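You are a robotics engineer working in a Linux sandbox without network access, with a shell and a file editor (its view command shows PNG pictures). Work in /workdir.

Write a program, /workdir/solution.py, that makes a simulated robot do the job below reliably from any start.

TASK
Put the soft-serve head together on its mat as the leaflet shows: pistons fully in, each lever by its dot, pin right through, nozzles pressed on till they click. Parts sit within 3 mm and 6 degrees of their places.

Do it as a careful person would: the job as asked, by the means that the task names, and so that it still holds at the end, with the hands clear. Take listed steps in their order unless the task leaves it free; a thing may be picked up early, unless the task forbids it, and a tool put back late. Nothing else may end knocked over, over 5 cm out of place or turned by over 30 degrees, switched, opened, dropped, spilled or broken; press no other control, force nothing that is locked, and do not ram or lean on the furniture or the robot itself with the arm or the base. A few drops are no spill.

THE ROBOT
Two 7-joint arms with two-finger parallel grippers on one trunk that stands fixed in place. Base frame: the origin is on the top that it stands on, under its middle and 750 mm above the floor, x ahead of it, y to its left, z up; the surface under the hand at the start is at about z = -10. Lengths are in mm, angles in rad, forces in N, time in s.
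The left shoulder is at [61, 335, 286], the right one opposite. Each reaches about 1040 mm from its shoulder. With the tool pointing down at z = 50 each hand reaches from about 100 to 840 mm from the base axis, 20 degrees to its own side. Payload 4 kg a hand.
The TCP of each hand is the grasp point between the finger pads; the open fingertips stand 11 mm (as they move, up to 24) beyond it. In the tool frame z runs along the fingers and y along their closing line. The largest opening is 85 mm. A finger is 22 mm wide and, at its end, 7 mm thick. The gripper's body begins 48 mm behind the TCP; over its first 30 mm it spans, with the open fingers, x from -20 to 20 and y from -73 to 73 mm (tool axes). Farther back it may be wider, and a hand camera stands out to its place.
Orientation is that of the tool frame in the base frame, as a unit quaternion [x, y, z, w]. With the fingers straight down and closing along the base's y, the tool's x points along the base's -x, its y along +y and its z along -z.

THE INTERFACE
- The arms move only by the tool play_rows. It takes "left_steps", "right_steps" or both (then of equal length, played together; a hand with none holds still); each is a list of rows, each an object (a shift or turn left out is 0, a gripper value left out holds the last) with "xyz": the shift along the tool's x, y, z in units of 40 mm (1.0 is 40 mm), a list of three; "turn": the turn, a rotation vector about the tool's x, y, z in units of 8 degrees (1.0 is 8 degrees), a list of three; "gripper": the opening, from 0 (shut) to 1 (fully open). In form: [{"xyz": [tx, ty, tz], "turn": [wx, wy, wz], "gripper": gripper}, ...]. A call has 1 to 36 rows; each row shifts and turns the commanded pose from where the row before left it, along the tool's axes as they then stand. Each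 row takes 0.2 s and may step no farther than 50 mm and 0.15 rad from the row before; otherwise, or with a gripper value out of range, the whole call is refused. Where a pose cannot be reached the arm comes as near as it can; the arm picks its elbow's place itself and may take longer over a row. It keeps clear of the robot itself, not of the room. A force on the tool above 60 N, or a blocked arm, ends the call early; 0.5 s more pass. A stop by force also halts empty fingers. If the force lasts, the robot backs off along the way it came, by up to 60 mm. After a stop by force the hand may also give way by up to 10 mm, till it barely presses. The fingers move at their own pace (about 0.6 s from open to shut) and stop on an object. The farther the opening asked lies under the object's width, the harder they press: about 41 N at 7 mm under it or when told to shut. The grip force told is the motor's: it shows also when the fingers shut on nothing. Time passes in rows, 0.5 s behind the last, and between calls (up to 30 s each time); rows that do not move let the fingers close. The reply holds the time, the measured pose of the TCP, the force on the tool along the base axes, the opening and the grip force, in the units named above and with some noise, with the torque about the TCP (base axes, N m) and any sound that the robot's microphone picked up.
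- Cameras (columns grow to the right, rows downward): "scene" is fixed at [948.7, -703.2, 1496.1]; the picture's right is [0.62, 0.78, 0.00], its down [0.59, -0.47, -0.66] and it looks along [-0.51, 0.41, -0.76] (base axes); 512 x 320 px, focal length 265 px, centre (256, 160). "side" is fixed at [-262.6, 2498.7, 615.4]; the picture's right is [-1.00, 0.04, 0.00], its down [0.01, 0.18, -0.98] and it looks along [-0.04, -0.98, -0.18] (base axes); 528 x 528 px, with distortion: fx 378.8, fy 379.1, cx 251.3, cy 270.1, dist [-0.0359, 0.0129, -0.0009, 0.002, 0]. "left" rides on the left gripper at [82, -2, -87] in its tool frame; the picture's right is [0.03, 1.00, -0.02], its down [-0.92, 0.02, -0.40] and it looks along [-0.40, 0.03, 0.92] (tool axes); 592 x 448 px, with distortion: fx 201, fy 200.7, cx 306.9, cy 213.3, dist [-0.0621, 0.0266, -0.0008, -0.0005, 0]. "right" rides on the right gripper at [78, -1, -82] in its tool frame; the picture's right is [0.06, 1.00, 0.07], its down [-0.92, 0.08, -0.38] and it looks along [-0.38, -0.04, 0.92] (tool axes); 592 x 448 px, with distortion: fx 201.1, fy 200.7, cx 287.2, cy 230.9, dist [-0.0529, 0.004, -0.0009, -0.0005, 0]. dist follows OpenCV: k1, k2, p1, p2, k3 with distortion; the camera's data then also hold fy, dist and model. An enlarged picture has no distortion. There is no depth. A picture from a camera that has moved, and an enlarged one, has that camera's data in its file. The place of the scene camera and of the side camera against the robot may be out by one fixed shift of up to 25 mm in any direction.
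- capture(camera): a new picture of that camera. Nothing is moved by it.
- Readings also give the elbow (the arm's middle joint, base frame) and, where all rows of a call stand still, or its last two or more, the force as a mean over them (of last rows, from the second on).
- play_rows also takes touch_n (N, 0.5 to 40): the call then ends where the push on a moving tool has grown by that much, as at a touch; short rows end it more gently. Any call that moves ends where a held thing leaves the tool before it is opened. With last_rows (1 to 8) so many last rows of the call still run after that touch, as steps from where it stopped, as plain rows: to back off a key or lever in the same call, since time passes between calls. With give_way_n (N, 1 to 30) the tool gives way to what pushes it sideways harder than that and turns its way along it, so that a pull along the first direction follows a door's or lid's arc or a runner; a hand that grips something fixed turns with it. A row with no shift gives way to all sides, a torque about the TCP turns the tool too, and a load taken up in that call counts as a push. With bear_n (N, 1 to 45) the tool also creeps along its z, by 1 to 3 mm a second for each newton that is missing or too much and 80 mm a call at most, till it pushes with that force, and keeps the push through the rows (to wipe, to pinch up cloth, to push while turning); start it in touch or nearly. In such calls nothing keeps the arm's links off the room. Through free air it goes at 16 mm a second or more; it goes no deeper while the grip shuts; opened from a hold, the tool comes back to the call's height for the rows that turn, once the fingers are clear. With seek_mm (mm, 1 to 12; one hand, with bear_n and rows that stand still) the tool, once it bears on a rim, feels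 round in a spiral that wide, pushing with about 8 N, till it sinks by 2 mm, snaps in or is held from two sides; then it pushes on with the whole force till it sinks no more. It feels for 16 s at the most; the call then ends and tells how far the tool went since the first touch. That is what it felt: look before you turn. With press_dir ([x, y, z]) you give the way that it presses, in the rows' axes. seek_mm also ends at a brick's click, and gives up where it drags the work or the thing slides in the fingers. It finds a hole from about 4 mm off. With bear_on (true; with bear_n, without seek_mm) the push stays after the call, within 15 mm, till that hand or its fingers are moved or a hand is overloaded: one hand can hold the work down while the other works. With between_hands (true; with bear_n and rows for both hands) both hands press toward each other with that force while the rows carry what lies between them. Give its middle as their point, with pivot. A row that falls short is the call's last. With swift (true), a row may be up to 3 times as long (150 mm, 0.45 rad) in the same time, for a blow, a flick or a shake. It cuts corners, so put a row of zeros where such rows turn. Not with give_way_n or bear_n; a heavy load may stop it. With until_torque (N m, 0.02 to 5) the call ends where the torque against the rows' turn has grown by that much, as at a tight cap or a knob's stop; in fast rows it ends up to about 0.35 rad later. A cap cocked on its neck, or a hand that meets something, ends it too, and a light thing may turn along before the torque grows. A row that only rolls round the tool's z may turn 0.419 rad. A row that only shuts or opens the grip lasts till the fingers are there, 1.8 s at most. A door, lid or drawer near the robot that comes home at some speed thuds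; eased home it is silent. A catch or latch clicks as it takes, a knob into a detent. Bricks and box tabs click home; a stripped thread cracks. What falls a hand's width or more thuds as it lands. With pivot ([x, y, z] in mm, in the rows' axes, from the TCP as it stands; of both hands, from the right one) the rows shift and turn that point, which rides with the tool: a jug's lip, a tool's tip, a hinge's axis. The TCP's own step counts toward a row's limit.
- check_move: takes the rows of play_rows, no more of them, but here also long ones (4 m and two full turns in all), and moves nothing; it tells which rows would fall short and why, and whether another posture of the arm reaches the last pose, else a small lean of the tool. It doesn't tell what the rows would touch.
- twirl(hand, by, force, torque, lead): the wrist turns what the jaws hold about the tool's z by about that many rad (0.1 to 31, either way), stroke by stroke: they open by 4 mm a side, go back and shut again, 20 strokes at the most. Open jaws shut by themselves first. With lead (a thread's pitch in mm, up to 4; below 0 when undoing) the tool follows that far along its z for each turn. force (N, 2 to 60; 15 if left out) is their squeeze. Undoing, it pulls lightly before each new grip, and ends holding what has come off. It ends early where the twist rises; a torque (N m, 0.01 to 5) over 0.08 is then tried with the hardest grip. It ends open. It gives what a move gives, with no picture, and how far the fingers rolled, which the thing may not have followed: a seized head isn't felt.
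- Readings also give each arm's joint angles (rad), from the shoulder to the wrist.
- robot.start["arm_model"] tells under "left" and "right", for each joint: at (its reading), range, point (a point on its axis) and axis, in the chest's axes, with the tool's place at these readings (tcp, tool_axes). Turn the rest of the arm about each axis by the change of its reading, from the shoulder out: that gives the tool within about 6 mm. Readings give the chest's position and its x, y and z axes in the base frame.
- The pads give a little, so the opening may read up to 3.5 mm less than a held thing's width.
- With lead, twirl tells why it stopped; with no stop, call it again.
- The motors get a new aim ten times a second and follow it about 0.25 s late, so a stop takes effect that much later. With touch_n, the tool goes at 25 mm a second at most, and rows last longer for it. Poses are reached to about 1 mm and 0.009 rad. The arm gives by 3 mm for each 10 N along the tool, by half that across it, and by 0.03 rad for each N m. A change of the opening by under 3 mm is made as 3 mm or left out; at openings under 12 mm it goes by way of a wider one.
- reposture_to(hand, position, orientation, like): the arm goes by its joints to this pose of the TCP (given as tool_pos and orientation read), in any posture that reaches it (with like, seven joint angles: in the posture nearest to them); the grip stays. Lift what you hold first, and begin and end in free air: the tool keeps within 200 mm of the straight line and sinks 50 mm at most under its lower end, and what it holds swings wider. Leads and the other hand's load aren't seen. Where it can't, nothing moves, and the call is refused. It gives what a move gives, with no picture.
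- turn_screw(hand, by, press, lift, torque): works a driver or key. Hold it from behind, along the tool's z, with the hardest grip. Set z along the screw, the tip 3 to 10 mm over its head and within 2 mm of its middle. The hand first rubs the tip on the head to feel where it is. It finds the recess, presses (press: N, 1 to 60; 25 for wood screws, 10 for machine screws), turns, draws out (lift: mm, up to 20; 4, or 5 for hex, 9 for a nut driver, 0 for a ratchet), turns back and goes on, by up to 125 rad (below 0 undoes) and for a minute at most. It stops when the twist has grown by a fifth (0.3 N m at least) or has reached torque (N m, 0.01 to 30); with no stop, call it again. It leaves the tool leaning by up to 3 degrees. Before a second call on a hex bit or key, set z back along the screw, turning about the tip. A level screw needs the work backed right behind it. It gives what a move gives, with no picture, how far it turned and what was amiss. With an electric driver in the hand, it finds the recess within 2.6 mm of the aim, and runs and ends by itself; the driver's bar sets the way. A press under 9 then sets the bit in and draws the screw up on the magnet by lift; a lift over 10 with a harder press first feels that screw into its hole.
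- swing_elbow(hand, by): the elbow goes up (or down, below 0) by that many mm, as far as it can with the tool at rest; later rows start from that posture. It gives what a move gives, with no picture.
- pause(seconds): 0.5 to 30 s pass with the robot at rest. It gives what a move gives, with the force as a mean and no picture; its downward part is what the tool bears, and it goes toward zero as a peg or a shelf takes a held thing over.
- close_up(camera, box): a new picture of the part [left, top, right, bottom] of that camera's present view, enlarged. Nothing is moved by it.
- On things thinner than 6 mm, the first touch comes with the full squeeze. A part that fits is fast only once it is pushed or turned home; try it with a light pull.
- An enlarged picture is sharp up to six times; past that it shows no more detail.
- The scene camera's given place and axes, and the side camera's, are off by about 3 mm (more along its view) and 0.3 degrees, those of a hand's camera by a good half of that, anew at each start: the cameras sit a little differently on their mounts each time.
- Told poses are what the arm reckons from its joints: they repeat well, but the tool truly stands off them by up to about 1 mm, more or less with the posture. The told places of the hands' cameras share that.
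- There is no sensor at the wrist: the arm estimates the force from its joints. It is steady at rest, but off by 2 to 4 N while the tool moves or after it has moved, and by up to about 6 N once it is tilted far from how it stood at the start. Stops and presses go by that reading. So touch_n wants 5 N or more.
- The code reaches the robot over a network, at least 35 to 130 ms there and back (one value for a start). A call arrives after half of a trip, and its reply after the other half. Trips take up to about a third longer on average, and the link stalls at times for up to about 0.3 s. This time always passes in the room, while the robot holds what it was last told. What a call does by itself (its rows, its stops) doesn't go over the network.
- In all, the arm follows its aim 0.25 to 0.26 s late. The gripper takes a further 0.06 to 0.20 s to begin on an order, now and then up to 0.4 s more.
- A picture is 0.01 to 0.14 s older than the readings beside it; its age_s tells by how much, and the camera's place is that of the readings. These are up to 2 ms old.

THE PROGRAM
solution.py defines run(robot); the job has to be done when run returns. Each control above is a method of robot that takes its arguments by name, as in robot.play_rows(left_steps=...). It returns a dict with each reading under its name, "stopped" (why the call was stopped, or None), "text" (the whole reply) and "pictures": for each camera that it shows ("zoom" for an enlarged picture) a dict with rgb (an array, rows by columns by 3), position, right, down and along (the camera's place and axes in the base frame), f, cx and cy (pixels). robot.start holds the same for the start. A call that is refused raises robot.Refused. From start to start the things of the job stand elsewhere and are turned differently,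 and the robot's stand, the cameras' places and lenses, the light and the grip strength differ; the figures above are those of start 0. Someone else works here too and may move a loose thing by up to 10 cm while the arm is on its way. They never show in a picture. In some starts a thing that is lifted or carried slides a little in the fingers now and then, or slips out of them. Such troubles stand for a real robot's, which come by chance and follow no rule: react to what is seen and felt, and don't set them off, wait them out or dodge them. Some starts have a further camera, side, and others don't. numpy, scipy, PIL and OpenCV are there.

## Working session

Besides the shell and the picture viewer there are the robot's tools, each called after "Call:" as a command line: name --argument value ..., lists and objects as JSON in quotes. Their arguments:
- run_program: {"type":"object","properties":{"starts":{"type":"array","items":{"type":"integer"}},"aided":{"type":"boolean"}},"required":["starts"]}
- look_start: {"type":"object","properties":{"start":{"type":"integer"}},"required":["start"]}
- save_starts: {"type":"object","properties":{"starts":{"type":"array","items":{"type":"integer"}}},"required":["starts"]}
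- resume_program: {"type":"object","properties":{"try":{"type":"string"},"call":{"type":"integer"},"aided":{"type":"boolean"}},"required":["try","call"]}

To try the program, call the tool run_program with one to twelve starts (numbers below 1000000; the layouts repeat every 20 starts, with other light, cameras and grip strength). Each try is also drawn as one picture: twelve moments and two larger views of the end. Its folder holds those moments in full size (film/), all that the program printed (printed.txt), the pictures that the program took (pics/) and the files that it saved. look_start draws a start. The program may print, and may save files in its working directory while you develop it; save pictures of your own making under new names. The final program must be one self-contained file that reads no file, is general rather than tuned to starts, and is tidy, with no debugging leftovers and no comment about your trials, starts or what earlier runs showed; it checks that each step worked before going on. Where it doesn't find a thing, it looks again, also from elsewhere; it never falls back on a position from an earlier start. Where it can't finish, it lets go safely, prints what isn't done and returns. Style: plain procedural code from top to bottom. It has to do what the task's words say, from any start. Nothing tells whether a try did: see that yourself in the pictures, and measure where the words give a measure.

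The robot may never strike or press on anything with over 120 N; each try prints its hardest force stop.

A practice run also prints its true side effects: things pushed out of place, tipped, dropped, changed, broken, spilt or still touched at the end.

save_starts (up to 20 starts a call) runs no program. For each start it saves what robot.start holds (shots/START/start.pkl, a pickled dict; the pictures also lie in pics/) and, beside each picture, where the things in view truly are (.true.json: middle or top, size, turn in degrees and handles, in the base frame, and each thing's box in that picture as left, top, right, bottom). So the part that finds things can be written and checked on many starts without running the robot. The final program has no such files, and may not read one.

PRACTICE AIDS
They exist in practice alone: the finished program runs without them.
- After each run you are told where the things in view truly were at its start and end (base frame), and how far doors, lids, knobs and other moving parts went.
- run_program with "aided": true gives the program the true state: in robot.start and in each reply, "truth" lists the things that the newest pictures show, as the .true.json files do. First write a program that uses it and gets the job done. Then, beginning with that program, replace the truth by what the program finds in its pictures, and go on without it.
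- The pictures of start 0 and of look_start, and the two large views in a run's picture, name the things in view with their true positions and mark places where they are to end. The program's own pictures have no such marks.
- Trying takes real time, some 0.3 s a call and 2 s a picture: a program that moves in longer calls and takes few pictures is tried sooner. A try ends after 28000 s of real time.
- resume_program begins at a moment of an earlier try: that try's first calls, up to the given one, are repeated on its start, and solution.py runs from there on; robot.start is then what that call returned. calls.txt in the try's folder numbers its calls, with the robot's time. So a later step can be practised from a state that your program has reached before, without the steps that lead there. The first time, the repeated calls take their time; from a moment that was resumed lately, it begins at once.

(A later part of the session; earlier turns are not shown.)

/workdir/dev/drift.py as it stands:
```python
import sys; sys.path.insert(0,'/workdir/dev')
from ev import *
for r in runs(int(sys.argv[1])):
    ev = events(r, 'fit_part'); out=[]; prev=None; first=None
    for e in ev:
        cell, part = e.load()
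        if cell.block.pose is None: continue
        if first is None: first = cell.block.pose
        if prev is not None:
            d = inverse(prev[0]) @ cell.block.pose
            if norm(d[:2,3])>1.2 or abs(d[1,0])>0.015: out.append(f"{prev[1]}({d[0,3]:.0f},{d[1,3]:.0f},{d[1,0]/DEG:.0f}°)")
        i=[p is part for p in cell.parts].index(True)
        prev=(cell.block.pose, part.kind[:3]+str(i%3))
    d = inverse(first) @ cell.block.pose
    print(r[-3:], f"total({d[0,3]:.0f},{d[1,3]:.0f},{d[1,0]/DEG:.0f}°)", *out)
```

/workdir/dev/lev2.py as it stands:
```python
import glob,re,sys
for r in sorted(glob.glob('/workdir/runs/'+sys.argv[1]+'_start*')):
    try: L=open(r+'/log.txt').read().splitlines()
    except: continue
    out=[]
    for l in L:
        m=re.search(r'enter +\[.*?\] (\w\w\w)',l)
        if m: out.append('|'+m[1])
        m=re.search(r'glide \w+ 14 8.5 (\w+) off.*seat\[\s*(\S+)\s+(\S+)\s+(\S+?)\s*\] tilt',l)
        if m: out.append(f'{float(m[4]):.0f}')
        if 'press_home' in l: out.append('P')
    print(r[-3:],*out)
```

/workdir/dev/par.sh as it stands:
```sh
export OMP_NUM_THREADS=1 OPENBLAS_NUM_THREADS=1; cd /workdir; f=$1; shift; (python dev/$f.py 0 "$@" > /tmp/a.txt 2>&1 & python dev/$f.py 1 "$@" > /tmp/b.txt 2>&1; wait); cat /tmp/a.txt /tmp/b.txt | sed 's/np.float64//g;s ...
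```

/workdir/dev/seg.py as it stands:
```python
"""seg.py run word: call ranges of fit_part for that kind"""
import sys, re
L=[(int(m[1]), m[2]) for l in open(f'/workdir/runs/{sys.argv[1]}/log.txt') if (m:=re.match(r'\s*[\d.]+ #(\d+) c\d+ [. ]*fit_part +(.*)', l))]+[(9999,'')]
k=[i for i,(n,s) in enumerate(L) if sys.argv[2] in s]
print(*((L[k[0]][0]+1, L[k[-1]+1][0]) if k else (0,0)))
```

```bash
cd /workdir && cat dev/mock.py
```

```text
import sys, glob, os
os.makedirs('/tmp/m' + sys.argv[1], exist_ok=True); os.chdir('/tmp/m' + sys.argv[1])
for f in sorted(glob.glob('/workdir/src/*.py')): exec(compile(open(f).read(), f, 'exec'))
look_at = lambda c, h, *a: Record(n=0, pose=np.eye(4))
def follow(cell, t, views, guesses, hold, sure=0): return .7 * (t.pose is not None)
match_edges = lambda *a: None
fit_pose = lambda v, f, p, *a, **k: p
_press = press
def press(cell, ways, *a):
    cell.clicks += 1; hand = next(iter(ways))
    if not cell.held[hand]:
        p = min(parts_in_block(cell), key=lambda p: p.home); p.pose = seat_pose(cell, p); p.in_block = p.seat
    return True
def search(cell, things, *a):
    for t in things: t.pose = getattr(t, 'was', None)
_lose = lose
def lose(t, why): t.was = t.pose; return _lose(t, why)
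look_round = lambda c, h: Record(rgb=np.full((9, 9, 3), 140, np.uint8), free=np.ones((9, 9), np.float32), grey=np.float32([0, 0, 4.97]), lens=np.array([[0, 0, 4], [0, 0, 4], [0, 0, 1.]]), pose=frame(-1000 * Z))
exec(compile(open('/workdir/dev/trace.py').read().replace("if _n in globals(): _snap(_n)", "pass"), 'trace', 'exec'))
_draw = lambda *a: None
class Fake:
    class Refused(Exception): pass
    def __init__(s, rd): s.rd = s.start = dict(rd, text='', stopped=None, time_s=0)
    def put(s, h, T, q):
        s.rd = dict(s.rd); s.rd.update({h + '_tool_pos': T[:3, 3], h + '_orientation': Rotation.from_matrix(T[:3, :3]).as_quat(), h + '_joint angles': q, h + '_elbow': forward(h, q)[1]}); return s.rd
    def reposture_to(s, hand, position, orientation, like):
        s.rd['time_s'] += 0.6 + 2.4 * np.abs(np.array(like) - s.rd[hand + '_joint angles']).max(); return s.put(hand, forward(hand, np.array(like))[0], np.array(like))
    def play_rows(s, **k):
        for h in HANDS:
            if h + '_steps' in k:
                T = tool_pose(Record(reading=s.rd), h); s.rd['time_s'] += .6
                for r in k[h + '_steps']:
                    assert norm(r.get('xyz', [0])) <= 1.25; s.rd['time_s'] += .2
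                    T = T @ frame(40 * np.array(r.get('xyz', (0, 0, 0))), turn(8 * DEG * np.array(r.get('turn', (0, 0, 0)))))
                    if 'gripper' in r: s.rd[h + '_finger_gap'] = max(85 * r['gripper'], W[0])
                q, st = postures(h, [T])
                if np.isinf(st[0]): LOG('OUT OF REACH', h, q)
                s.put(h, T, q[0])
        return s.rd
W = [0]; _close = close_on
def close_on(cell, hand, part, tool, width): W[0] = width; r = _close(cell, hand, part, tool, width); W[0] = 0; return r
COUNT = collections.Counter()
for n in 'hand_over lay_down press_home'.split(): _wrap(n, False, lambda r, c, *a, n=n: COUNT.update([n[0] + ':' + a[-1].kind[:3]]))
if os.environ.get("HOOK"): exec(open("/workdir/dev/" + os.environ["HOOK"] + ".py").read())
files = sorted(glob.glob('/workdir/dev/cells/*'), key=lambda f: int(os.path.basename(f)))
files = ['/workdir/dev/cells/' + x for x in sys.argv[2:]] or files
for f in files[int(sys.argv[1])::2]:
    d = pickle.load(open(f, 'rb')); camera_in_tool = lambda s, h: d['camera'][h]; _LOG = open('/tmp/mock' + os.path.basename(f), 'w'); COUNT.clear(); t0 = time.process_time()
    cell = new_cell(Fake(d['reading'])); cell.table = d['table']; cell.parts = list_parts(d['things'][0][2], COLOURS); cell.things += cell.parts + [new_thing(t[0]) for t in d['things'][14:]]
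    for t, (k, c, s, p) in zip(cell.things, d['things']): resize(t, s); t.pose = p
    said = []; _print = print; print = lambda *a, **k: _print(*a, **k) if k else said.append(a[0])
    assemble(cell)
    print = _print
    print(os.path.basename(f), sum(p.home for p in cell.parts), f"{cell.reading['time_s']:.0f}s #{_S.n} cpu{time.process_time()-t0:.0f}", dict(COUNT), dict(collections.Counter(map(str, said))), flush=True); _S.n = 0
```

```bash
cd /workdir && sed -i 's/^match_edges = lambda \*a: None/match_edges = lambda *a: None; visible = lambda *a: [0]/' dev/mock.py && (timeout 570 bash dev/par.sh mock | tail -12)
```

```text
1 12 521s #279 cpu27 {'h:lev': 2, 'p:pin': 1} {}
24 12 509s #282 cpu41 {'h:lev': 3, 'p:pin': 1} {}
28 12 482s #269 cpu15 {'h:lev': 2, 'p:pin': 1} {}
33 12 463s #266 cpu14 {'h:lev': 2, 'p:pin': 1} {}
38 12 628s #336 cpu27 {'p:pis': 3, 'l:pis': 1, 'h:lev': 2, 'p:pin': 1} {'the piston has to be taken in another grip': 1}
9 12 543s #291 cpu139 {'h:sto': 1, 'h:lev': 3, 'p:pin': 1} {}
25 12 514s #276 cpu73 {'h:lev': 2, 'p:pin': 1} {}
32 12 489s #287 cpu31 {'h:lev': 3, 'p:pin': 1} {}
36 12 553s #289 cpu29 {'h:noz': 1, 'h:lev': 2, 'p:pin': 1} {}
39 12 501s #257 cpu23 {'h:lev': 1, 'p:pin': 1} {}
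```

Call:
run_program --starts '[162,163,164,168,170,173,174,176,177,179,166,161]' --aided true

```text
start 162: the program ran to its end; ended at 811 s after 528 calls; force stops 0; side effects: none; picture: runs/028_start162/film.png
truly, at the start (base frame, mm): piston middle [757.0, 359.0, 27.0], turned -9.0 degrees; piston middle [677.0, 371.0, 27.0], turned -9.0 degrees; piston middle [598.0, 383.0, 27.0], turned -9.0 degrees; pivot pin middle [694.0, 485.0, 27.0], turned -99.0 degrees; brown lever middle [497.0, -115.0, 17.0], turned -165.0 degrees; yellow lever middle [570.0, -169.0, 29.0], turned -149.0 degrees; pink lever middle [604.0, -141.0, 62.0], turned -6.0 degrees; air bleed stopper middle [683.0, -243.0, 28.0], turned -42.0 degrees; air bleed stopper middle [587.0, -246.0, 28.0], turned -60.0 degrees; star nozzle middle [696.0, -73.0, 29.0], turned 71.0 degrees; star nozzle middle [616.0, -64.0, 29.0], turned -6.0 degrees; star nozzle middle [536.0, -55.0, 29.0], turned 76.0 degrees; soft-serve head leaflet middle [347.0, 276.0, 131.0], turned 76.0 degrees; dispenser block middle [609.0, 128.0, 40.0], turned -7.0 degrees; rubber bar mat middle [612.0, 149.0, 1.0], turned 83.0 degrees; piston drying board middle [684.0, 408.0, 14.0], turned 81.0 degrees
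truly, at the end (base frame, mm): piston middle [668.0, 147.0, 29.0], turned -6.0 degrees; piston middle [613.0, 153.0, 29.0], turned -6.0 degrees; piston middle [558.0, 158.0, 29.0], turned -6.0 degrees; pivot pin middle [621.0, 163.0, 67.0], turned -96.0 degrees; brown lever middle [559.0, 172.0, 87.0], turned -5.0 degrees; yellow lever middle [615.0, 167.0, 87.0], turned -6.0 degrees; pink lever middle [670.0, 161.0, 87.0], turned -5.0 degrees; air bleed stopper middle [638.0, 115.0, 53.0], turned 54.0 degrees; air bleed stopper middle [582.0, 122.0, 53.0], turned -51.0 degrees; star nozzle middle [551.0, 89.0, 30.0], turned -6.0 degrees; star nozzle middle [661.0, 77.0, 30.0], turned -7.0 degrees; star nozzle middle [606.0, 83.0, 30.0], turned -7.0 degrees; piston drying board middle [684.0, 408.0, 14.0], turned 81.0 degrees; soft-serve head leaflet middle [347.0, 276.0, 131.0], turned 76.0 degrees; dispenser block middle [611.0, 128.0, 40.0], turned -6.0 degrees; rubber bar mat middle [613.0, 150.0, 1.0], turned 82.0 degrees
The head is put together.

start 163: the program ran to its end; ended at 1108 s after 814 calls; force stops 0; side effects: none; picture: runs/028_start163/film.png
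truly, at the start (base frame, mm): piston middle [705.0, 426.0, 22.0], turned 155.0 degrees; piston middle [635.0, 459.0, 22.0], turned 155.0 degrees; piston middle [566.0, 491.0, 22.0], turned 155.0 degrees; pivot pin middle [680.0, 559.0, 22.0], turned -115.0 degrees; brown lever middle [492.0, -128.0, 13.0], turned 53.0 degrees; yellow lever middle [697.0, -217.0, 10.0], turned 33.0 degrees; pink lever middle [620.0, -91.0, 55.0], turned -13.0 degrees; air bleed stopper middle [745.0, -196.0, 12.0], turned -76.0 degrees; air bleed stopper middle [480.0, -200.0, 12.0], turned -67.0 degrees; star nozzle middle [708.0, -33.0, 24.0], turned -89.0 degrees; star nozzle middle [633.0, -17.0, 24.0], turned -13.0 degrees; star nozzle middle [559.0, 0.0, 24.0], turned -73.0 degrees; soft-serve head leaflet middle [312.0, 195.0, 127.0], turned 84.0 degrees; lever drying board middle [622.0, -83.0, 15.0], turned 77.0 degrees; dispenser block middle [591.0, 168.0, 35.0], turned -3.0 degrees; rubber bar mat middle [592.0, 188.0, -2.0], turned 87.0 degrees
truly, at the end (base frame, mm): piston middle [662.0, 205.0, 24.0], turned -4.0 degrees; piston middle [609.0, 209.0, 24.0], turned -4.0 degrees; piston middle [557.0, 212.0, 24.0], turned -4.0 degrees; pivot pin middle [680.0, 559.0, 22.0], turned -115.0 degrees; brown lever middle [492.0, -128.0, 13.0], turned 53.0 degrees; yellow lever middle [697.0, -217.0, 10.0], turned 33.0 degrees; pink lever middle [620.0, -91.0, 55.0], turned -13.0 degrees; air bleed stopper middle [745.0, -196.0, 12.0], turned -76.0 degrees; air bleed stopper middle [480.0, -200.0, 12.0], turned -67.0 degrees; star nozzle middle [552.0, 147.0, 25.0], turned -4.0 degrees; star nozzle middle [633.0, -17.0, 24.0], turned -13.0 degrees; star nozzle middle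 [604.0, 137.0, 24.0], turned -6.0 degrees; piston drying board middle [650.0, 491.0, 9.0], turned 65.0 degrees; dispenser block middle [608.0, 185.0, 35.0], turned -4.0 degrees; rubber bar mat middle [608.0, 202.0, -2.0], turned 92.0 degrees; soft-serve head leaflet middle [312.0, 195.0, 127.0], turned 84.0 degrees
Not done: nozzle, nozzle, stopper, stopper, brown lever, yellow lever, pink lever, pin

start 164: the program ran to its end; ended at 1004 s after 557 calls; force stops 0; side effects: none; picture: runs/028_start164/film.png
truly, at the start (base frame, mm): piston middle [786.0, 341.0, 20.0], turned 175.0 degrees; piston middle [710.0, 359.0, 20.0], turned -7.0 degrees; piston middle [635.0, 368.0, 20.0], turned 173.0 degrees; pivot pin middle [722.0, 469.0, 20.0], turned -97.0 degrees; brown lever middle [528.0, -193.0, 10.0], turned -49.0 degrees; yellow lever middle [678.0, -238.0, 10.0], turned 89.0 degrees; pink lever middle [583.0, -167.0, 10.0], turned 175.0 degrees; air bleed stopper middle [561.0, -232.0, 22.0], turned 38.0 degrees; air bleed stopper middle [502.0, -104.0, 20.0], turned -179.0 degrees; star nozzle middle [715.0, -106.0, 21.0], turned 78.0 degrees; star nozzle middle [636.0, -94.0, 21.0], turned -21.0 degrees; star nozzle middle [562.0, -74.0, 21.0], turned -20.0 degrees; soft-serve head leaflet middle [331.0, 141.0, 125.0], turned 76.0 degrees; lever drying board middle [621.0, -160.0, 13.0], turned 75.0 degrees; dispenser block middle [604.0, 105.0, 33.0], turned -10.0 degrees; rubber bar mat middle [608.0, 127.0, -5.0], turned 80.0 degrees
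truly, at the end (base frame, mm): piston middle [663.0, 120.0, 22.0], turned -9.0 degrees; piston middle [558.0, 137.0, 22.0], turned -9.0 degrees; piston middle [610.0, 128.0, 22.0], turned -9.0 degrees; pivot pin middle [618.0, 138.0, 58.0], turned -99.0 degrees; brown lever middle [560.0, 149.0, 77.0], turned -9.0 degrees; yellow lever middle [613.0, 142.0, 77.0], turned -10.0 degrees; pink lever middle [665.0, 134.0, 77.0], turned -9.0 degrees; air bleed stopper middle [580.0, 100.0, 45.0], turned -77.0 degrees; air bleed stopper middle [631.0, 91.0, 45.0], turned -161.0 degrees; star nozzle middle [547.0, 70.0, 23.0], turned -9.0 degrees; star nozzle middle [653.0, 53.0, 23.0], turned -8.0 degrees; star nozzle middle [600.0, 62.0, 23.0], turned -9.0 degrees; piston drying board middle [715.0, 395.0, 7.0], turned 83.0 degrees; lever drying board middle [621.0, -160.0, 13.0], turned 75.0 degrees; soft-serve head leaflet middle [331.0, 141.0, 125.0], turned 76.0 degrees
truly, parts that move: brown cake box lid flap turns from 90 (shut) to 0 (open) degrees: 0 at the start, 0 to 0 on the way, 0 at the end
the piston slipped out of the fingers
The head is put together.

start 168: the program ran to its end; ended at 1560 s after 886 calls; force stops 0; side effects: none; picture: runs/028_start168/film.png
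truly, at the start (base frame, mm): piston middle [495.0, 268.0, 23.0], turned 14.0 degrees; piston middle [425.0, 250.0, 23.0], turned -166.0 degrees; piston middle [354.0, 232.0, 23.0], turned -166.0 degrees; pivot pin middle [398.0, 352.0, 23.0], turned -76.0 degrees; brown lever middle [460.0, -368.0, 14.0], turned 100.0 degrees; yellow lever middle [702.0, -312.0, 11.0], turned -127.0 degrees; pink lever middle [612.0, -368.0, 57.0], turned -155.0 degrees; air bleed stopper middle [530.0, -357.0, 24.0], turned 167.0 degrees; air bleed stopper middle [692.0, -376.0, 14.0], turned 148.0 degrees; star nozzle middle [602.0, -208.0, 25.0], turned 21.0 degrees; star nozzle middle [533.0, -235.0, 25.0], turned 21.0 degrees; star nozzle middle [465.0, -262.0, 25.0], turned 21.0 degrees; dispenser block middle [482.0, -49.0, 36.0], turned 10.0 degrees; lever drying board middle [559.0, -293.0, 16.0], turned 111.0 degrees; rubber bar mat middle [478.0, -28.0, 0.0], turned 100.0 degrees; soft-serve head leaflet middle [197.0, -31.0, 130.0], turned 105.0 degrees
truly, at the end (base frame, mm): piston middle [529.0, -16.0, 26.0], turned 4.0 degrees; piston middle [478.0, -19.0, 26.0], turned -176.0 degrees; piston middle [427.0, -22.0, 26.0], turned 4.0 degrees; pivot pin middle [398.0, 352.0, 23.0], turned -76.0 degrees; brown lever middle [460.0, -368.0, 14.0], turned 100.0 degrees; yellow lever middle [702.0, -312.0, 11.0], turned -127.0 degrees; pink lever middle [612.0, -368.0, 57.0], turned -155.0 degrees; air bleed stopper middle [530.0, -357.0, 24.0], turned 167.0 degrees; air bleed stopper middle [692.0, -376.0, 14.0], turned 148.0 degrees; star nozzle middle [426.0, -99.0, 18.0], turned -176.0 degrees; star nozzle middle [533.0, -235.0, 25.0], turned 21.0 degrees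; star nozzle middle [465.0, -262.0, 25.0], turned 21.0 degrees; lever drying board middle [559.0, -293.0, 16.0], turned 111.0 degrees; piston drying board middle [416.0, 283.0, 11.0], turned 104.0 degrees
the piston slipped out of the fingers
the nozzle doesn't go in
the nozzle doesn't go in
the nozzle is not in its seat
the nozzle is no longer where it lay
the nozzle didn't come between the fingers
the nozzle is no longer where it lay
the nozzle is no longer where it lay
the nozzle is no longer where it lay
the nozzle is no longer where it lay
the nozzle is no longer where it lay
the nozzle is no longer where it lay
the nozzle is no longer where it lay
Not done: nozzle, nozzle, nozzle, stopper, stopper, brown lever, yellow lever, pink lever, pin

start 170: the program ran to its end; ended at 992 s after 560 calls; force stops 0; side effects: none; picture: runs/028_start170/film.png
truly, at the start (base frame, mm): piston middle [670.0, 210.0, 26.0], turned 175.0 degrees; piston middle [595.0, 217.0, 26.0], turned 175.0 degrees; piston middle [518.0, 222.0, 26.0], turned -5.0 degrees; pivot pin middle [602.0, 324.0, 26.0], turned -95.0 degrees; brown lever middle [583.0, -402.0, 17.0], turned -144.0 degrees; yellow lever middle [757.0, -430.0, 17.0], turned -94.0 degrees; pink lever middle [642.0, -342.0, 27.0], turned 152.0 degrees; air bleed stopper middle [787.0, -384.0, 26.0], turned 122.0 degrees; air bleed stopper middle [608.0, -359.0, 26.0], turned 125.0 degrees; star nozzle middle [782.0, -319.0, 27.0], turned -91.0 degrees; star nozzle middle [712.0, -290.0, 27.0], turned -23.0 degrees; star nozzle middle [644.0, -262.0, 27.0], turned 54.0 degrees; soft-serve head leaflet middle [364.0, -157.0, 131.0], turned 103.0 degrees; piston drying board middle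 [597.0, 251.0, 13.0], turned 85.0 degrees; dispenser block middle [631.0, -58.0, 39.0], turned 6.0 degrees; rubber bar mat middle [629.0, -38.0, 2.0], turned 96.0 degrees
truly, at the end (base frame, mm): piston middle [634.0, -35.0, 28.0], turned 6.0 degrees; piston middle [686.0, -30.0, 28.0], turned 6.0 degrees; piston middle [582.0, -40.0, 28.0], turned 6.0 degrees; pivot pin middle [639.0, -24.0, 64.0], turned -85.0 degrees; brown lever middle [580.0, -26.0, 83.0], turned 6.0 degrees; yellow lever middle [633.0, -21.0, 83.0], turned 3.0 degrees; pink lever middle [685.0, -16.0, 83.0], turned 5.0 degrees; air bleed stopper middle [611.0, -70.0, 51.0], turned 140.0 degrees; air bleed stopper middle [663.0, -65.0, 51.0], turned 132.0 degrees; star nozzle middle [588.0, -105.0, 29.0], turned 6.0 degrees; star nozzle middle [692.0, -95.0, 29.0], turned 6.0 degrees; star nozzle middle [640.0, -99.0, 29.0], turned 5.0 degrees; lever drying board middle [689.0, -352.0, 19.0], turned 67.0 degrees; piston drying board middle [597.0, 251.0, 13.0], turned 85.0 degrees; soft-serve head leaflet middle [364.0, -157.0, 131.0], turned 103.0 degrees; blue napkin middle [146.0, -475.0, 16.0], its own corners [[247.0, -545.0, -1.0], [252.0, -451.0, -1.0], [43.0, -473.0, -1.0], [170.0, -545.0, 23.0]], 25% lying open
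The head is put together.

start 173: the program ran to its end; ended at 488 s after 201 calls; force stops 0; side effects: none; picture: runs/028_start173/film.png
truly, at the start (base frame, mm): piston middle [691.0, 230.0, 23.0], turned -169.0 degrees; piston middle [621.0, 216.0, 23.0], turned 11.0 degrees; piston middle [553.0, 203.0, 23.0], turned -169.0 degrees; pivot pin middle [601.0, 315.0, 23.0], turned -79.0 degrees; brown lever middle [711.0, -350.0, 55.0], turned 34.0 degrees; yellow lever middle [774.0, -392.0, 15.0], turned -79.0 degrees; pink lever middle [740.0, -310.0, 24.0], turned -94.0 degrees; air bleed stopper middle [650.0, -350.0, 24.0], turned 52.0 degrees; air bleed stopper middle [701.0, -279.0, 24.0], turned -172.0 degrees; star nozzle middle [787.0, -201.0, 24.0], turned -166.0 degrees; star nozzle middle [717.0, -213.0, 25.0], turned 10.0 degrees; star nozzle middle [648.0, -225.0, 24.0], turned -170.0 degrees; piston drying board middle [615.0, 248.0, 11.0], turned 101.0 degrees; soft-serve head leaflet middle [377.0, -83.0, 130.0], turned 101.0 degrees; dispenser block middle [654.0, -34.0, 35.0], turned 10.0 degrees; lever drying board middle [730.0, -273.0, 17.0], turned 100.0 degrees
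truly, at the end (base frame, mm): piston middle [691.0, 230.0, 23.0], turned -169.0 degrees; piston middle [602.0, -20.0, 25.0], turned 10.0 degrees; piston middle [448.0, 117.0, 8.0], turned 11.0 degrees; pivot pin middle [601.0, 315.0, 23.0], turned -79.0 degrees; brown lever middle [711.0, -350.0, 55.0], turned 34.0 degrees; yellow lever middle [774.0, -392.0, 15.0], turned -79.0 degrees; pink lever middle [740.0, -310.0, 24.0], turned -94.0 degrees; air bleed stopper middle [650.0, -350.0, 24.0], turned 52.0 degrees; air bleed stopper middle [701.0, -279.0, 24.0], turned -172.0 degrees; star nozzle middle [787.0, -201.0, 24.0], turned -166.0 degrees; star nozzle middle [717.0, -213.0, 25.0], turned 10.0 degrees; star nozzle middle [648.0, -225.0, 24.0], turned -170.0 degrees; piston drying board middle [615.0, 248.0, 11.0], turned 101.0 degrees; lever drying board middle [730.0, -273.0, 17.0], turned 100.0 degrees; blue napkin middle [193.0, -479.0, 15.0], its own corners [[298.0, -542.0, -2.0], [297.0, -449.0, -2.0], [90.0, -482.0, -2.0], [221.0, -547.0, 22.0]], 25% lying open
the piston slipped out of the fingers
the piston lies where the fingers can't get at it
the piston lies where the fingers can't get at it
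the piston lies where the fingers can't get at it
the piston lies where the fingers can't get at it
the piston lies where the fingers can't get at it
the piston lies where the fingers can't get at it
the piston lies where the fingers can't get at it
the piston lies where the fingers can't get at it
the piston lies where the fingers can't get at it
the piston lies where the fingers can't get at it
the piston lies where the fingers can't get at it
Not done: piston, piston, nozzle, nozzle, nozzle, stopper, stopper, brown lever, yellow lever, pink lever, pin

start 174: the program ran to its end; ended at 1039 s after 583 calls; force stops 0; side effects: none; picture: runs/028_start174/film.png
truly, at the start (base frame, mm): piston middle [401.0, 403.0, 15.0], turned -140.0 degrees; piston middle [347.0, 358.0, 15.0], turned -140.0 degrees; piston middle [294.0, 313.0, 16.0], turned -140.0 degrees; pivot pin middle [282.0, 434.0, 16.0], turned -50.0 degrees; brown lever middle [598.0, -158.0, 6.0], turned 52.0 degrees; yellow lever middle [792.0, 0.0, 4.0], turned -133.0 degrees; pink lever middle [651.0, -107.0, 17.0], turned -48.0 degrees; air bleed stopper middle [760.0, -38.0, 16.0], turned -151.0 degrees; air bleed stopper middle [668.0, -117.0, 16.0], turned -119.0 degrees; star nozzle middle [655.0, 43.0, 17.0], turned 47.0 degrees; star nozzle middle [608.0, -7.0, 17.0], turned -125.0 degrees; star nozzle middle [564.0, -56.0, 17.0], turned 133.0 degrees; soft-serve head leaflet middle [262.0, 7.0, 123.0], turned 122.0 degrees; piston drying board middle [326.0, 383.0, 4.0], turned 130.0 degrees; dispenser block middle [498.0, 147.0, 28.0], turned 32.0 degrees; rubber bar mat middle [486.0, 165.0, -7.0], turned 122.0 degrees
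truly, at the end (base frame, mm): piston middle [453.0, 127.0, 18.0], turned 33.0 degrees; piston middle [493.0, 153.0, 19.0], turned 33.0 degrees; piston middle [534.0, 179.0, 18.0], turned 33.0 degrees; pivot pin middle [493.0, 164.0, 51.0], turned -57.0 degrees; brown lever middle [446.0, 137.0, 68.0], turned 33.0 degrees; yellow lever middle [486.0, 163.0, 68.0], turned 34.0 degrees; pink lever middle [527.0, 190.0, 68.0], turned 33.0 degrees; air bleed stopper middle [530.0, 140.0, 39.0], turned -87.0 degrees; air bleed stopper middle [489.0, 115.0, 39.0], turned 94.0 degrees; star nozzle middle [526.0, 102.0, 19.0], turned 33.0 degrees; star nozzle middle [567.0, 129.0, 19.0], turned 33.0 degrees; star nozzle middle [485.0, 76.0, 19.0], turned 33.0 degrees; piston drying board middle [326.0, 383.0, 4.0], turned 130.0 degrees; blue napkin middle [244.0, -440.0, 8.0], its own corners [[365.0, -458.0, -9.0], [329.0, -372.0, -9.0], [150.0, -482.0, -9.0], [296.0, -492.0, 15.0]], 25% lying open; rubber bar mat middle [489.0, 164.0, -7.0], turned 122.0 degrees; dispenser block middle [505.0, 135.0, 28.0], turned 33.0 degrees
the piston slipped out of the fingers
The head is put together.

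start 176: the program ran to its end; ended at 962 s after 596 calls; force stops 0; side effects: none; picture: runs/028_start176/film.png
truly, at the start (base frame, mm): piston middle [703.0, 470.0, 17.0], turned -153.0 degrees; piston middle [637.0, 436.0, 17.0], turned -153.0 degrees; piston middle [572.0, 403.0, 17.0], turned -153.0 degrees; pivot pin middle [587.0, 529.0, 17.0], turned -63.0 degrees; brown lever middle [492.0, -127.0, 8.0], turned 62.0 degrees; yellow lever middle [714.0, -180.0, 8.0], turned -89.0 degrees; pink lever middle [615.0, -99.0, 49.0], turned -10.0 degrees; air bleed stopper middle [665.0, -74.0, 18.0], turned -95.0 degrees; air bleed stopper middle [570.0, -208.0, 8.0], turned 24.0 degrees; star nozzle middle [704.0, -41.0, 19.0], turned 71.0 degrees; star nozzle middle [632.0, -28.0, 19.0], turned 75.0 degrees; star nozzle middle [558.0, -15.0, 19.0], turned -12.0 degrees; piston drying board middle [621.0, 466.0, 5.0], turned 117.0 degrees; dispenser block middle [592.0, 154.0, 30.0], turned -6.0 degrees; rubber bar mat middle [594.0, 173.0, -7.0], turned 84.0 degrees; soft-serve head leaflet middle [300.0, 88.0, 123.0], turned 92.0 degrees
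truly, at the end (base frame, mm): piston middle [648.0, 175.0, 19.0], turned -4.0 degrees; piston middle [547.0, 182.0, 19.0], turned -4.0 degrees; piston middle [598.0, 179.0, 19.0], turned -4.0 degrees; pivot pin middle [604.0, 189.0, 53.0], turned -94.0 degrees; brown lever middle [547.0, 195.0, 72.0], turned -2.0 degrees; yellow lever middle [599.0, 192.0, 72.0], turned -5.0 degrees; pink lever middle [649.0, 188.0, 72.0], turned -4.0 degrees; air bleed stopper middle [570.0, 149.0, 41.0], turned -24.0 degrees; air bleed stopper middle [621.0, 146.0, 41.0], turned 133.0 degrees; star nozzle middle [542.0, 118.0, 20.0], turned -6.0 degrees; star nozzle middle [593.0, 115.0, 20.0], turned -3.0 degrees; star nozzle middle [644.0, 111.0, 20.0], turned -3.0 degrees; piston drying board middle [621.0, 467.0, 5.0], turned 117.0 degrees; dispenser block middle [596.0, 156.0, 29.0], turned -4.0 degrees; rubber bar mat middle [594.0, 174.0, -7.0], turned 84.0 degrees
the yellow lever slipped out of the fingers
The head is put together.

start 177: the program ran to its end; ended at 834 s after 371 calls; force stops 0; side effects: none; picture: runs/028_start177/film.png
truly, at the start (base frame, mm): piston middle [741.0, 371.0, 23.0], turned 164.0 degrees; piston middle [672.0, 390.0, 23.0], turned 164.0 degrees; piston middle [603.0, 410.0, 23.0], turned 164.0 degrees; pivot pin middle [699.0, 490.0, 23.0], turned -106.0 degrees; brown lever middle [448.0, -116.0, 5.0], turned 85.0 degrees; yellow lever middle [727.0, -152.0, 25.0], turned 144.0 degrees; pink lever middle [637.0, -136.0, 15.0], turned 39.0 degrees; air bleed stopper middle [612.0, -255.0, 14.0], turned 127.0 degrees; air bleed stopper middle [751.0, -186.0, 14.0], turned -164.0 degrees; star nozzle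 middle [702.0, -79.0, 25.0], turned -7.0 degrees; star nozzle middle [630.0, -70.0, 25.0], turned 3.0 degrees; star nozzle middle [558.0, -60.0, 25.0], turned 124.0 degrees; soft-serve head leaflet middle [346.0, 101.0, 130.0], turned 77.0 degrees; lever drying board middle [620.0, -132.0, 17.0], turned 83.0 degrees; dispenser block middle [630.0, 116.0, 36.0], turned -9.0 degrees; piston drying board middle [680.0, 423.0, 12.0], turned 74.0 degrees
truly, at the end (base frame, mm): piston middle [741.0, 371.0, 23.0], turned 164.0 degrees; piston middle [454.0, 300.0, 8.0], turned 11.0 degrees; piston middle [583.0, 146.0, 26.0], turned -9.0 degrees; pivot pin middle [699.0, 490.0, 23.0], turned -106.0 degrees; brown lever middle [448.0, -116.0, 5.0], turned 85.0 degrees; yellow lever middle [727.0, -152.0, 25.0], turned 144.0 degrees; pink lever middle [637.0, -136.0, 15.0], turned 39.0 degrees; air bleed stopper middle [612.0, -255.0, 14.0], turned 127.0 degrees; air bleed stopper middle [751.0, -186.0, 14.0], turned -164.0 degrees; star nozzle middle [702.0, -79.0, 25.0], turned -7.0 degrees; star nozzle middle [630.0, -70.0, 25.0], turned 3.0 degrees; star nozzle middle [558.0, -60.0, 25.0], turned 124.0 degrees; piston drying board middle [681.0, 423.0, 12.0], turned 74.0 degrees; lever drying board middle [620.0, -132.0, 17.0], turned 83.0 degrees
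the right hand can't get behind the block
the right hand can't get behind the block
the right hand can't get behind the block
the right hand can't get behind the block
the right hand can't get behind the block
the right hand can't get behind the block
the right hand can't get behind the block
the right hand can't get behind the block
the right hand can't get behind the block
the right hand can't get behind the block
the right hand can't get behind the block
the right hand can't get behind the block
Not done: piston, piston, nozzle, nozzle, nozzle, stopper, stopper, brown lever, yellow lever, pink lever, pin

start 179: the program ran to its end; ended at 866 s after 513 calls; force stops 0; side effects: none; picture: runs/028_start179/film.png
truly, at the start (base frame, mm): piston middle [707.0, 124.0, 18.0], turned 171.0 degrees; piston middle [632.0, 137.0, 18.0], turned 171.0 degrees; piston middle [557.0, 149.0, 18.0], turned 171.0 degrees; pivot pin middle [648.0, 245.0, 19.0], turned -99.0 degrees; brown lever middle [566.0, -377.0, 9.0], turned -7.0 degrees; yellow lever middle [777.0, -506.0, 6.0], turned 99.0 degrees; pink lever middle [645.0, -400.0, 9.0], turned -7.0 degrees; air bleed stopper middle [786.0, -399.0, 19.0], turned -14.0 degrees; air bleed stopper middle [617.0, -414.0, 19.0], turned 140.0 degrees; star nozzle middle [768.0, -327.0, 20.0], turned -113.0 degrees; star nozzle middle [692.0, -320.0, 20.0], turned 82.0 degrees; star nozzle middle [617.0, -310.0, 20.0], turned -71.0 degrees; soft-serve head leaflet middle [373.0, -111.0, 124.0], turned 89.0 degrees; piston drying board middle [637.0, 172.0, 6.0], turned 81.0 degrees; dispenser block middle [643.0, -113.0, 32.0], turned 3.0 degrees; rubber bar mat middle [642.0, -93.0, -6.0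], turned 93.0 degrees
truly, at the end (base frame, mm): piston middle [594.0, -93.0, 21.0], turned 1.0 degrees; piston middle [647.0, -93.0, 21.0], turned 0.0 degrees; piston middle [700.0, -93.0, 21.0], turned 0.0 degrees; pivot pin middle [653.0, -81.0, 57.0], turned -90.0 degrees; brown lever middle [594.0, -80.0, 76.0], turned 0.0 degrees; yellow lever middle [647.0, -80.0, 76.0], turned 0.0 degrees; pink lever middle [700.0, -78.0, 76.0], turned 0.0 degrees; air bleed stopper middle [674.0, -125.0, 44.0], turned -118.0 degrees; air bleed stopper middle [622.0, -125.0, 44.0], turned 141.0 degrees; star nozzle middle [595.0, -160.0, 22.0], turned 2.0 degrees; star nozzle middle [700.0, -158.0, 22.0], turned 0.0 degrees; star nozzle middle [647.0, -159.0, 22.0], turned 0.0 degrees; lever drying board middle [688.0, -385.0, 12.0], turned 83.0 degrees; piston drying board middle [638.0, 172.0, 6.0], turned 81.0 degrees; blue napkin middle [133.0, -499.0, 8.0], its own corners [[229.0, -575.0, -8.0], [240.0, -482.0, -8.0], [30.0, -490.0, -8.0], [152.0, -570.0, 16.0]], 25% lying open
The head is put together.

start 166: the program ran to its end; ended at 864 s after 537 calls; force stops 0; side effects: none; picture: runs/028_start166/film.png
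truly, at the start (base frame, mm): piston middle [618.0, 229.0, 22.0], turned 176.0 degrees; piston middle [548.0, 233.0, 22.0], turned 176.0 degrees; piston middle [478.0, 238.0, 22.0], turned 176.0 degrees; pivot pin middle [553.0, 333.0, 22.0], turned -94.0 degrees; brown lever middle [549.0, -371.0, 23.0], turned 93.0 degrees; yellow lever middle [760.0, -304.0, 9.0], turned -174.0 degrees; pink lever middle [628.0, -329.0, 52.0], turned 6.0 degrees; air bleed stopper middle [524.0, -427.0, 22.0], turned 26.0 degrees; air bleed stopper middle [722.0, -421.0, 13.0], turned -156.0 degrees; star nozzle middle [690.0, -253.0, 23.0], turned -163.0 degrees; star nozzle middle [619.0, -261.0, 23.0], turned -51.0 degrees; star nozzle middle [549.0, -267.0, 23.0], turned -98.0 degrees; lever drying board middle [628.0, -322.0, 15.0], turned 96.0 degrees; dispenser block middle [570.0, -64.0, 35.0], turned 6.0 degrees; piston drying board middle [550.0, 266.0, 10.0], turned 86.0 degrees; soft-serve head leaflet middle [289.0, -34.0, 129.0], turned 98.0 degrees
truly, at the end (base frame, mm): piston middle [524.0, -51.0, 25.0], turned -176.0 degrees; piston middle [572.0, -48.0, 25.0], turned 5.0 degrees; piston middle [620.0, -44.0, 25.0], turned 5.0 degrees; pivot pin middle [577.0, -37.0, 58.0], turned -86.0 degrees; brown lever middle [523.0, -39.0, 75.0], turned 5.0 degrees; yellow lever middle [571.0, -35.0, 75.0], turned 3.0 degrees; pink lever middle [620.0, -31.0, 75.0], turned 4.0 degrees; air bleed stopper middle [599.0, -75.0, 46.0], turned 44.0 degrees; air bleed stopper middle [550.0, -80.0, 46.0], turned 147.0 degrees; star nozzle middle [625.0, -104.0, 25.0], turned 4.0 degrees; star nozzle middle [529.0, -112.0, 26.0], turned 6.0 degrees; star nozzle middle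 [577.0, -108.0, 26.0], turned 6.0 degrees; lever drying board middle [628.0, -322.0, 15.0], turned 96.0 degrees; piston drying board middle [550.0, 266.0, 10.0], turned 86.0 degrees
truly, parts that move: brown cake box left back ear turns from 90 (shut) to 0 (open) degrees: 0 at the start, 0 to 0 on the way, 0 at the end; brown cake box lid flap turns from 90 (shut) to 0 (open) degrees: 0 at the start, 0 to 0 on the way, 0 at the end
the piston slipped out of the fingers
The head is put together.

start 161: the program ran to its end; ended at 950 s after 568 calls; force stops 0; side effects: none; picture: runs/028_start161/film.png
truly, at the start (base frame, mm): piston middle [608.0, 169.0, 25.0], turned 161.0 degrees; piston middle [542.0, 191.0, 25.0], turned 161.0 degrees; piston middle [476.0, 214.0, 25.0], turned 161.0 degrees; pivot pin middle [573.0, 287.0, 25.0], turned -109.0 degrees; brown lever middle [449.0, -389.0, 14.0], turned -15.0 degrees; yellow lever middle [646.0, -476.0, 16.0], turned -118.0 degrees; pink lever middle [578.0, -493.0, 57.0], turned 147.0 degrees; air bleed stopper middle [472.0, -455.0, 25.0], turned 33.0 degrees; air bleed stopper middle [591.0, -420.0, 25.0], turned -22.0 degrees; star nozzle middle [652.0, -350.0, 26.0], turned -99.0 degrees; star nozzle middle [586.0, -340.0, 26.0], turned 167.0 degrees; star nozzle middle [514.0, -325.0, 26.0], turned 79.0 degrees; piston drying board middle [552.0, 222.0, 13.0], turned 71.0 degrees; soft-serve head leaflet middle [267.0, -54.0, 132.0], turned 99.0 degrees; dispenser block middle [551.0, -119.0, 38.0], turned 1.0 degrees; rubber bar mat middle [551.0, -99.0, 3.0], turned 91.0 degrees
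truly, at the end (base frame, mm): piston middle [606.0, -101.0, 28.0], turned 2.0 degrees; piston middle [509.0, -102.0, 28.0], turned 1.0 degrees; piston middle [557.0, -102.0, 28.0], turned 1.0 degrees; pivot pin middle [563.0, -92.0, 61.0], turned -88.0 degrees; brown lever middle [509.0, -91.0, 78.0], turned 1.0 degrees; yellow lever middle [557.0, -89.0, 78.0], turned 2.0 degrees; pink lever middle [606.0, -89.0, 78.0], turned 2.0 degrees; air bleed stopper middle [534.0, -133.0, 49.0], turned 29.0 degrees; air bleed stopper middle [583.0, -132.0, 49.0], turned 34.0 degrees; star nozzle middle [510.0, -164.0, 29.0], turned 1.0 degrees; star nozzle middle [607.0, -161.0, 29.0], turned 3.0 degrees; star nozzle middle [559.0, -162.0, 29.0], turned 1.0 degrees; lever drying board middle [571.0, -399.0, 18.0], turned 77.0 degrees; piston drying board middle [552.0, 222.0, 13.0], turned 71.0 degrees; dispenser block middle [558.0, -124.0, 38.0], turned 1.0 degrees
truly, parts that move: brown cake box lid flap turns from 90 (shut) to 0 (open) degrees: 0 at the start, 0 to 0 on the way, 0 at the end
The head is put together.
```

```bash
cd /workdir; python dev/drift.py 28; python dev/lev2.py 028 | cut -c1-220; awk '/fit_part +nozzle/{k++} k==2' runs/028_start163/log.txt | grep -v 'follow nozzle False' | sed 's/^ *[0-9.]* //; s/ c[0-9]* [. ]*/ /; s/  */ /g' | cut -c1-170 | sed -n '3p;10,52p'
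```

```text
161 total(7,-4,1°) pis0(3,-1,2°) noz0(0,-3,-0°) noz1(1,1,-0°) noz2(2,-1,-0°) lev0(1,-1,0°)
162 total(2,0,2°) pis0(1,-0,1°)
163 total(16,16,-1°) noz0(2,-3,0°) noz0(1,1,-0°) noz0(2,4,1°) noz1(1,-2,0°) noz1(1,1,0°) noz1(1,2,-0°) noz1(0,1,-0°) noz1(0,1,0°) noz1(1,2,-0°) noz1(1,1,0°) noz1(1,2,-0°) noz1(1,2,-0°)
164 total(3,0,1°) pis0(1,1,-0°) noz2(-0,2,-0°)
166 total(4,-5,-2°) pis2(1,-1,-0°) noz0(0,-1,-0°) noz1(0,-3,-1°) noz2(1,0,-1°)
168 total(-0,7,-6°) noz0(0,3,-3°) noz0(-1,4,-2°) noz0(0,1,-1°)
170 total(6,-1,-0°) pis0(1,0,1°) noz1(1,-1,-1°) noz2(1,1,-0°)
173 total(-0,1,0°)
174 total(-2,-15,-1°) pis0(-0,0,1°) pis2(0,-1,0°) noz0(0,-5,1°) noz1(-0,-5,-1°) noz2(-1,-3,-1°) sto0(-2,-1,-0°) lev0(2,0,-0°) lev1(-1,-0,0°)
176 total(3,2,2°) pis0(1,2,0°) pis1(1,-1,0°) noz0(2,-0,1°) noz1(-0,1,-0°) noz2(-0,1,-0°) lev2(1,1,0°) lev0(-1,-1,0°)
177 total(-0,-0,0°)
179 total(3,-4,-2°) noz0(3,-2,-2°) noz2(2,-1,0°) sto1(-1,-0,0°) lev2(1,-1,-0°) lev0(-1,1,0°) lev1(-1,-1,0°)
161 |pis 60 62 62 61 61 61 57 41 1 P |pis 40 -0 |pis 39 0 |noz 6 |noz 7 |noz 7 |sto 0 |sto 14 2 |bro 19 0 |yel -0 |pin 18 -0 |pin 122 81 P
162 |pis 64 49 4 1 |pis 66 49 3 |pis 49 2 |noz 5 |noz 5 |noz 4 |sto -0 |sto 19 18 18 1 |bro 20 -0 |yel 0 |pin -0 |pin 144 98 P
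163 |pis 46 1 |pis 45 0 |pis 62 46 1 |noz 8 P P P P P P P P |noz 8 P P P P P P P P P P P P
164 |pis 45 -0 |pis 45 -0 |pis 46 1 |noz 3 |noz 4 |noz 4 |sto 18 7 7 8 7 |sto -0 |bro 0 |yel 0 |pin 21 0 |pin 136 90 P
166 |pis 39 -0 |pis 39 0 |pis 39 1 |noz 5 |noz 5 |noz 4 |sto 0 |sto 11 1 |bro 0 |yel 19 0 |pin -0 |pin 121 102 P
168 |pis 42 1 |pis 43 -0 |pis 61 43 1 |noz 14 13 13 |noz 10 12 11 |noz 9 P P
170 |pis 54 46 1 |pis 45 -0 |pis 45 -0 |noz 5 |noz 5 P |noz 4 |sto -0 |sto -0 |bro -0 |yel 20 0 |pin 19 -1 |pin 133 89 P
173 |pis 59 40 1
174 |pis 40 2 |pis 41 2 |pis 39 0 |noz 5 |noz 5 P |noz 5 |sto 14 14 14 -0 |sto 18 2 |bro 19 0 |yel 0 |pin 1 |pin 121 76 56 P
176 |pis 43 -0 |pis 59 43 0 |pis 43 -0 |noz 3 |noz 3 |noz 6 |sto 16 P |sto 13 14 13 12 0 |bro 20 2 |yel 20 1 |pin -0 |pin 130 88 P
177 |pis 41 -0
179 |pis 45 1 |pis 46 1 |pis 46 0 |noz 6 |noz 6 |noz 6 |sto 12 12 11 9 0 |sto -0 |bro 1 |yel 1 |pin 0 |pin 135 112 P
#236 best_push right <[536.5 109.1 24.3] z[-0.06 -1. 0. ] x[ 1. -0.06 -0. ]> -> <[535.2 86.2 37.8] z[ 0.03 0.57 -0.82] x[0.05 0.82 0.57]>
#247 glide right 16 True off [ 1.24 -8.09 -1.28] F [ -4.61 -11.89 2.9 ] oth [-1.27 6.34 1.3 ] [529.3 119.9 36.1]
#248 glide right 16 True off [ 2.88 -12.87 -3.08] F [ -2. -15.34 1.7 ] oth [-1.39 13.44 1.7 ] [529.8 120.4 35.1]
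#249 glide right 16 True off [ 4.2 -18.13 -4.58] F [ -2.62 -23.49 1.6 ] oth [-3.71 20.42 4. ] [529.6 120.7 35.2]
#250 glide right 16 True off [ 5.6 -22.85 -6. ] F [ -3.4 -30.65 2. ] oth [-2.84 26.08 3.2 ] [529.7 121.6 35.3]
#251 glide right 16 True off [ 6.58 -28.08 -7.64] F [ -3.82 -37.19 1.4 ] oth [-3.7 32.14 5.5 ] [529.2 122.1 35.1]
#252 glide right 16 True off [ 8.47 -32.54 -9.34] F [ -3.84 -43.6 0.8 ] oth [-2.61 39.21 4.9 ] [530.1 123.3 35. ]
#253 glide right 16 True off [ 10.08 -37.51 -10.92] F [ -3.96 -50.12 1.2 ] oth [-1.01 44.32 7.2 ] [530. 123.5 35.1]
#254 TEXT play_rows stopped in row 2 (left hand): the arm was blocked; the commanded pose is now the measured one
#254 glide right 16 False off [ 11.75 -43.1 -12.32] F [ 0.41 -3.48 2.7 ] oth [-0.39 1.58 0.9 ] [530. 121.2 35.3]
#255 glide right 50 True off [ 1.17 -0.54 -2.28] F [ 0.24 -2.39 -3. ] oth [1.35 2.58 1.7 ] [529.2 120.6 35.1]
#255 press -> False
#259 look_over [nozzle] 
#265 follow block True 0.65 [264] 1 moved [ 1.96 1.01 -0.01] 0.1deg err[-0.19 0.4 -0.36] 
#265 follow nozzle True 0.45 [264, 265] 8 moved [ 0.05 1.8 -0.08] 0.7deg err[ 0.1 0.44 -0.49] seat[-0.11 0.04 5.7 ] tilt[ 0.28 -0.61]
```

```bash
cd /workdir && python dev/lg.py 028_start163 $(python dev/seg.py 028_start163 nozzle) 'follow block|enter|pick_up|let_go|feed|search|stand_aside.*True|close_on.*True|withdraw|follow nozzle False|look_over|brace|fit_part|press  ' | cut -c1-200 | head -56; grep -h 'press -> True' -B2 runs/02[478]*/log.txt | grep 'glide right 16' | sed 's/.* F \[\([^]]*\)\].*/\1/' | awk '{printf "%d ", -$2}' | tr ' ' '\n' | sort -n | uniq -c | awk '{printf "%s:%s ", $2, $1}'
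```

```text
321 #170 f nozzle 0.59 g9 err[-1.8 0.7 -2.9] 
    35.4/-0/z2
326 #174 grab right 30.4
328 #176 f nozzle 0.58 g1 moved [1 0.4 0.8] 2.3deg err[-1.5 0.1 -2] 
328 #176 insert  right nozzle 
340 #180 f nozzle 0.56 g1 moved [-0.2 0.1 0.2] 0.4deg err[-0.7 -1.6 -1.4] 
351 #186 f nozzle 0.55 g1 moved [0.1 0 0.1] 0.4deg err[-0.8 -1.8 -1.4] 
352 #188 f nozzle 0.53 g1 moved [0.1 0.3 -0.1] 0.5deg err[-0.8 -0.6 -1.9] seat[-0.5 0.1 16.1] tilt[-0.1 -0.8]
    !7.6/-8/y-2 7.0/-4/y-8 5.4/-7/y-11 4.5/-12/y-18 1.0/-15/y-19 -1.3/-21/y-29 -0.5/1/x3
361 #196 press -> False
374 #207 f nozzle 0.45 g8 err[-0.2 0.2 0.1] seat[-0.3 -0.2 5.8] tilt[0.1 -0.8]
374 #207 press_home nozzle 
    117.2/-4/y-5 117.6/-8/y-11 118.4/-13/y-17 119.1/-17/y-21 119.5/-23/y-28 120.2/-28/y-33 120.7/-33/y-40 121.2/-39/y-48
399 #225 TEXT play_rows stopped in row 2 (right hand): the arm was blocked; the commanded pose is now the measured one
    !39.1/-11/z3 117.9/-2/y-4
401 #226 press -> False
412 #236 f nozzle 0.46 g8 err[0.1 0.8 -0.6] seat[-0.1 0.1 5.7] tilt[0.3 -0.7]
412 #236 press_home nozzle 
    118.4/-4/y-5 119.9/-8/y-12 120.4/-13/y-15 120.7/-18/y-23 121.6/-23/y-31 122.1/-28/y-37 123.3/-33/y-44 123.5/-38/y-50
432 #254 TEXT play_rows stopped in row 2 (left hand): the arm was blocked; the commanded pose is now the measured one
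    !121.2/-43/y-3 35.1/-2/z-3
435 #255 press -> False
446 #265 f nozzle 0.45 g8 err[0.1 0.4 -0.5] seat[-0.1 0 5.7] tilt[0.3 -0.6]
446 #265 press_home nozzle 
    120.4/-4/y-6 121.1/-8/y-10 122.0/-12/y-15 122.4/-16/y-21 122.7/-21/y-28 123.3/-26/y-35 123.6/-31/y-42 124.2/-36/y-48
465 #283 TEXT play_rows stopped in row 2 (left hand): the arm was blocked; the commanded pose is now the measured one
    !121.7/-44/y-5 120.8/-1/y-6
468 #284 press -> False
478 #294 f nozzle 0.46 g8 err[-0.2 0.6 -0.6] seat[-0.1 0 5.7] tilt[0.1 -0.7]
478 #294 press_home nozzle 
    36.8/-0/z4 121.7/-8/y-11 122.3/-13/y-17 122.7/-18/y-23 123.4/-23/y-30 124.3/-28/y-37 124.7/-33/y-43 125.1/-38/y-50
498 #312 TEXT play_rows stopped in row 2 (left hand): the arm was blocked; the commanded pose is now the measured one
    !35.1/-13/z4 121.9/-1/y-3
500 #313 press -> False
511 #323 f nozzle 0.52 g8 err[-0.5 -0.2 -0.6] seat[0 0.1 5.8] tilt[0.4 -1.4]
511 #323 press_home nozzle 
    119.9/-4/y-7 120.9/-8/y-12 121.6/-13/y-17 122.4/-17/y-24 122.9/-23/y-31 123.6/-28/y-37 124.1/-33/y-44 124.6/-38/y-49
531 #341 TEXT play_rows stopped in row 2 (left hand): the arm was blocked; the commanded pose is now the measured one
    !122.1/-46/y-2 121.2/-1/y-4
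533 #342 press -> False
544 #352 f nozzle 0.50 g8 err[0.1 0.3 -0.7] seat[0 0 5.9] tilt[0.6 -1.2]
544 #352 press_home nozzle 
    121.9/-4/y-6 122.7/-7/y-11 123.2/-12/y-15 123.7/-16/y-21 124.2/-21/y-28 124.3/-26/y-33 124.7/-31/y-41 125.1/-37/y-48
564 #370 TEXT play_rows stopped in row 3 (left hand): the arm was blocked; the commanded pose is now the measured one
    !34.7/-12/z4 122.1/-1/y-5
566 #371 press -> False
577 #381 f nozzle 0.53 g8 err[-0.5 0.3 -0.6] seat[0 0.1 5.8] tilt[0.5 -0.8]
577 #381 press_home nozzle 
    127.8/-4/y-6 128.6/-8/y-12 129.0/-12/y-17 129.8/-17/y-24 130.1/-22/y-31 130.7/-27/y-37 131.1/-32/y-43 131.4/-38/y-50
596 #399 TEXT play_rows stopped in row 2 (right hand): the arm was blocked; the commanded pose is now the measured one
    !35.2/-13/z3 128.4/-1/y-3
599 #400 press -> False
609 #410 f nozzle 0.52 g8 err[-0.3 0.4 -0.2] seat[-0.1 0.1 5.7] tilt[0.5 -0.5]
609 #410 press_home nozzle 
    134.5/-4/y-7 135.4/-8/y-13 136.1/-12/y-18 136.5/-17/y-22 137.1/-22/y-30 137.6/-27/y-36 138.4/-31/y-43 138.7/-37/y-49
628 #428 TEXT play_rows heard: snap / stopped in row 2 (left hand): the arm was blocked; the commanded pose is now the measured one
0:1 1:2 2:2 3:1 4:1 5:1 8:2 9:3 10:3 11:2 12:5 13:3 14:2 15:3 16:4 17:1 18:4 19:4 20:5 21:1 23:1 24:2 25:5 26:1 27:2 28:1 29:4 30:7 31:3 33:5 34:4 35:2 36:3 37:2 38:2 
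```

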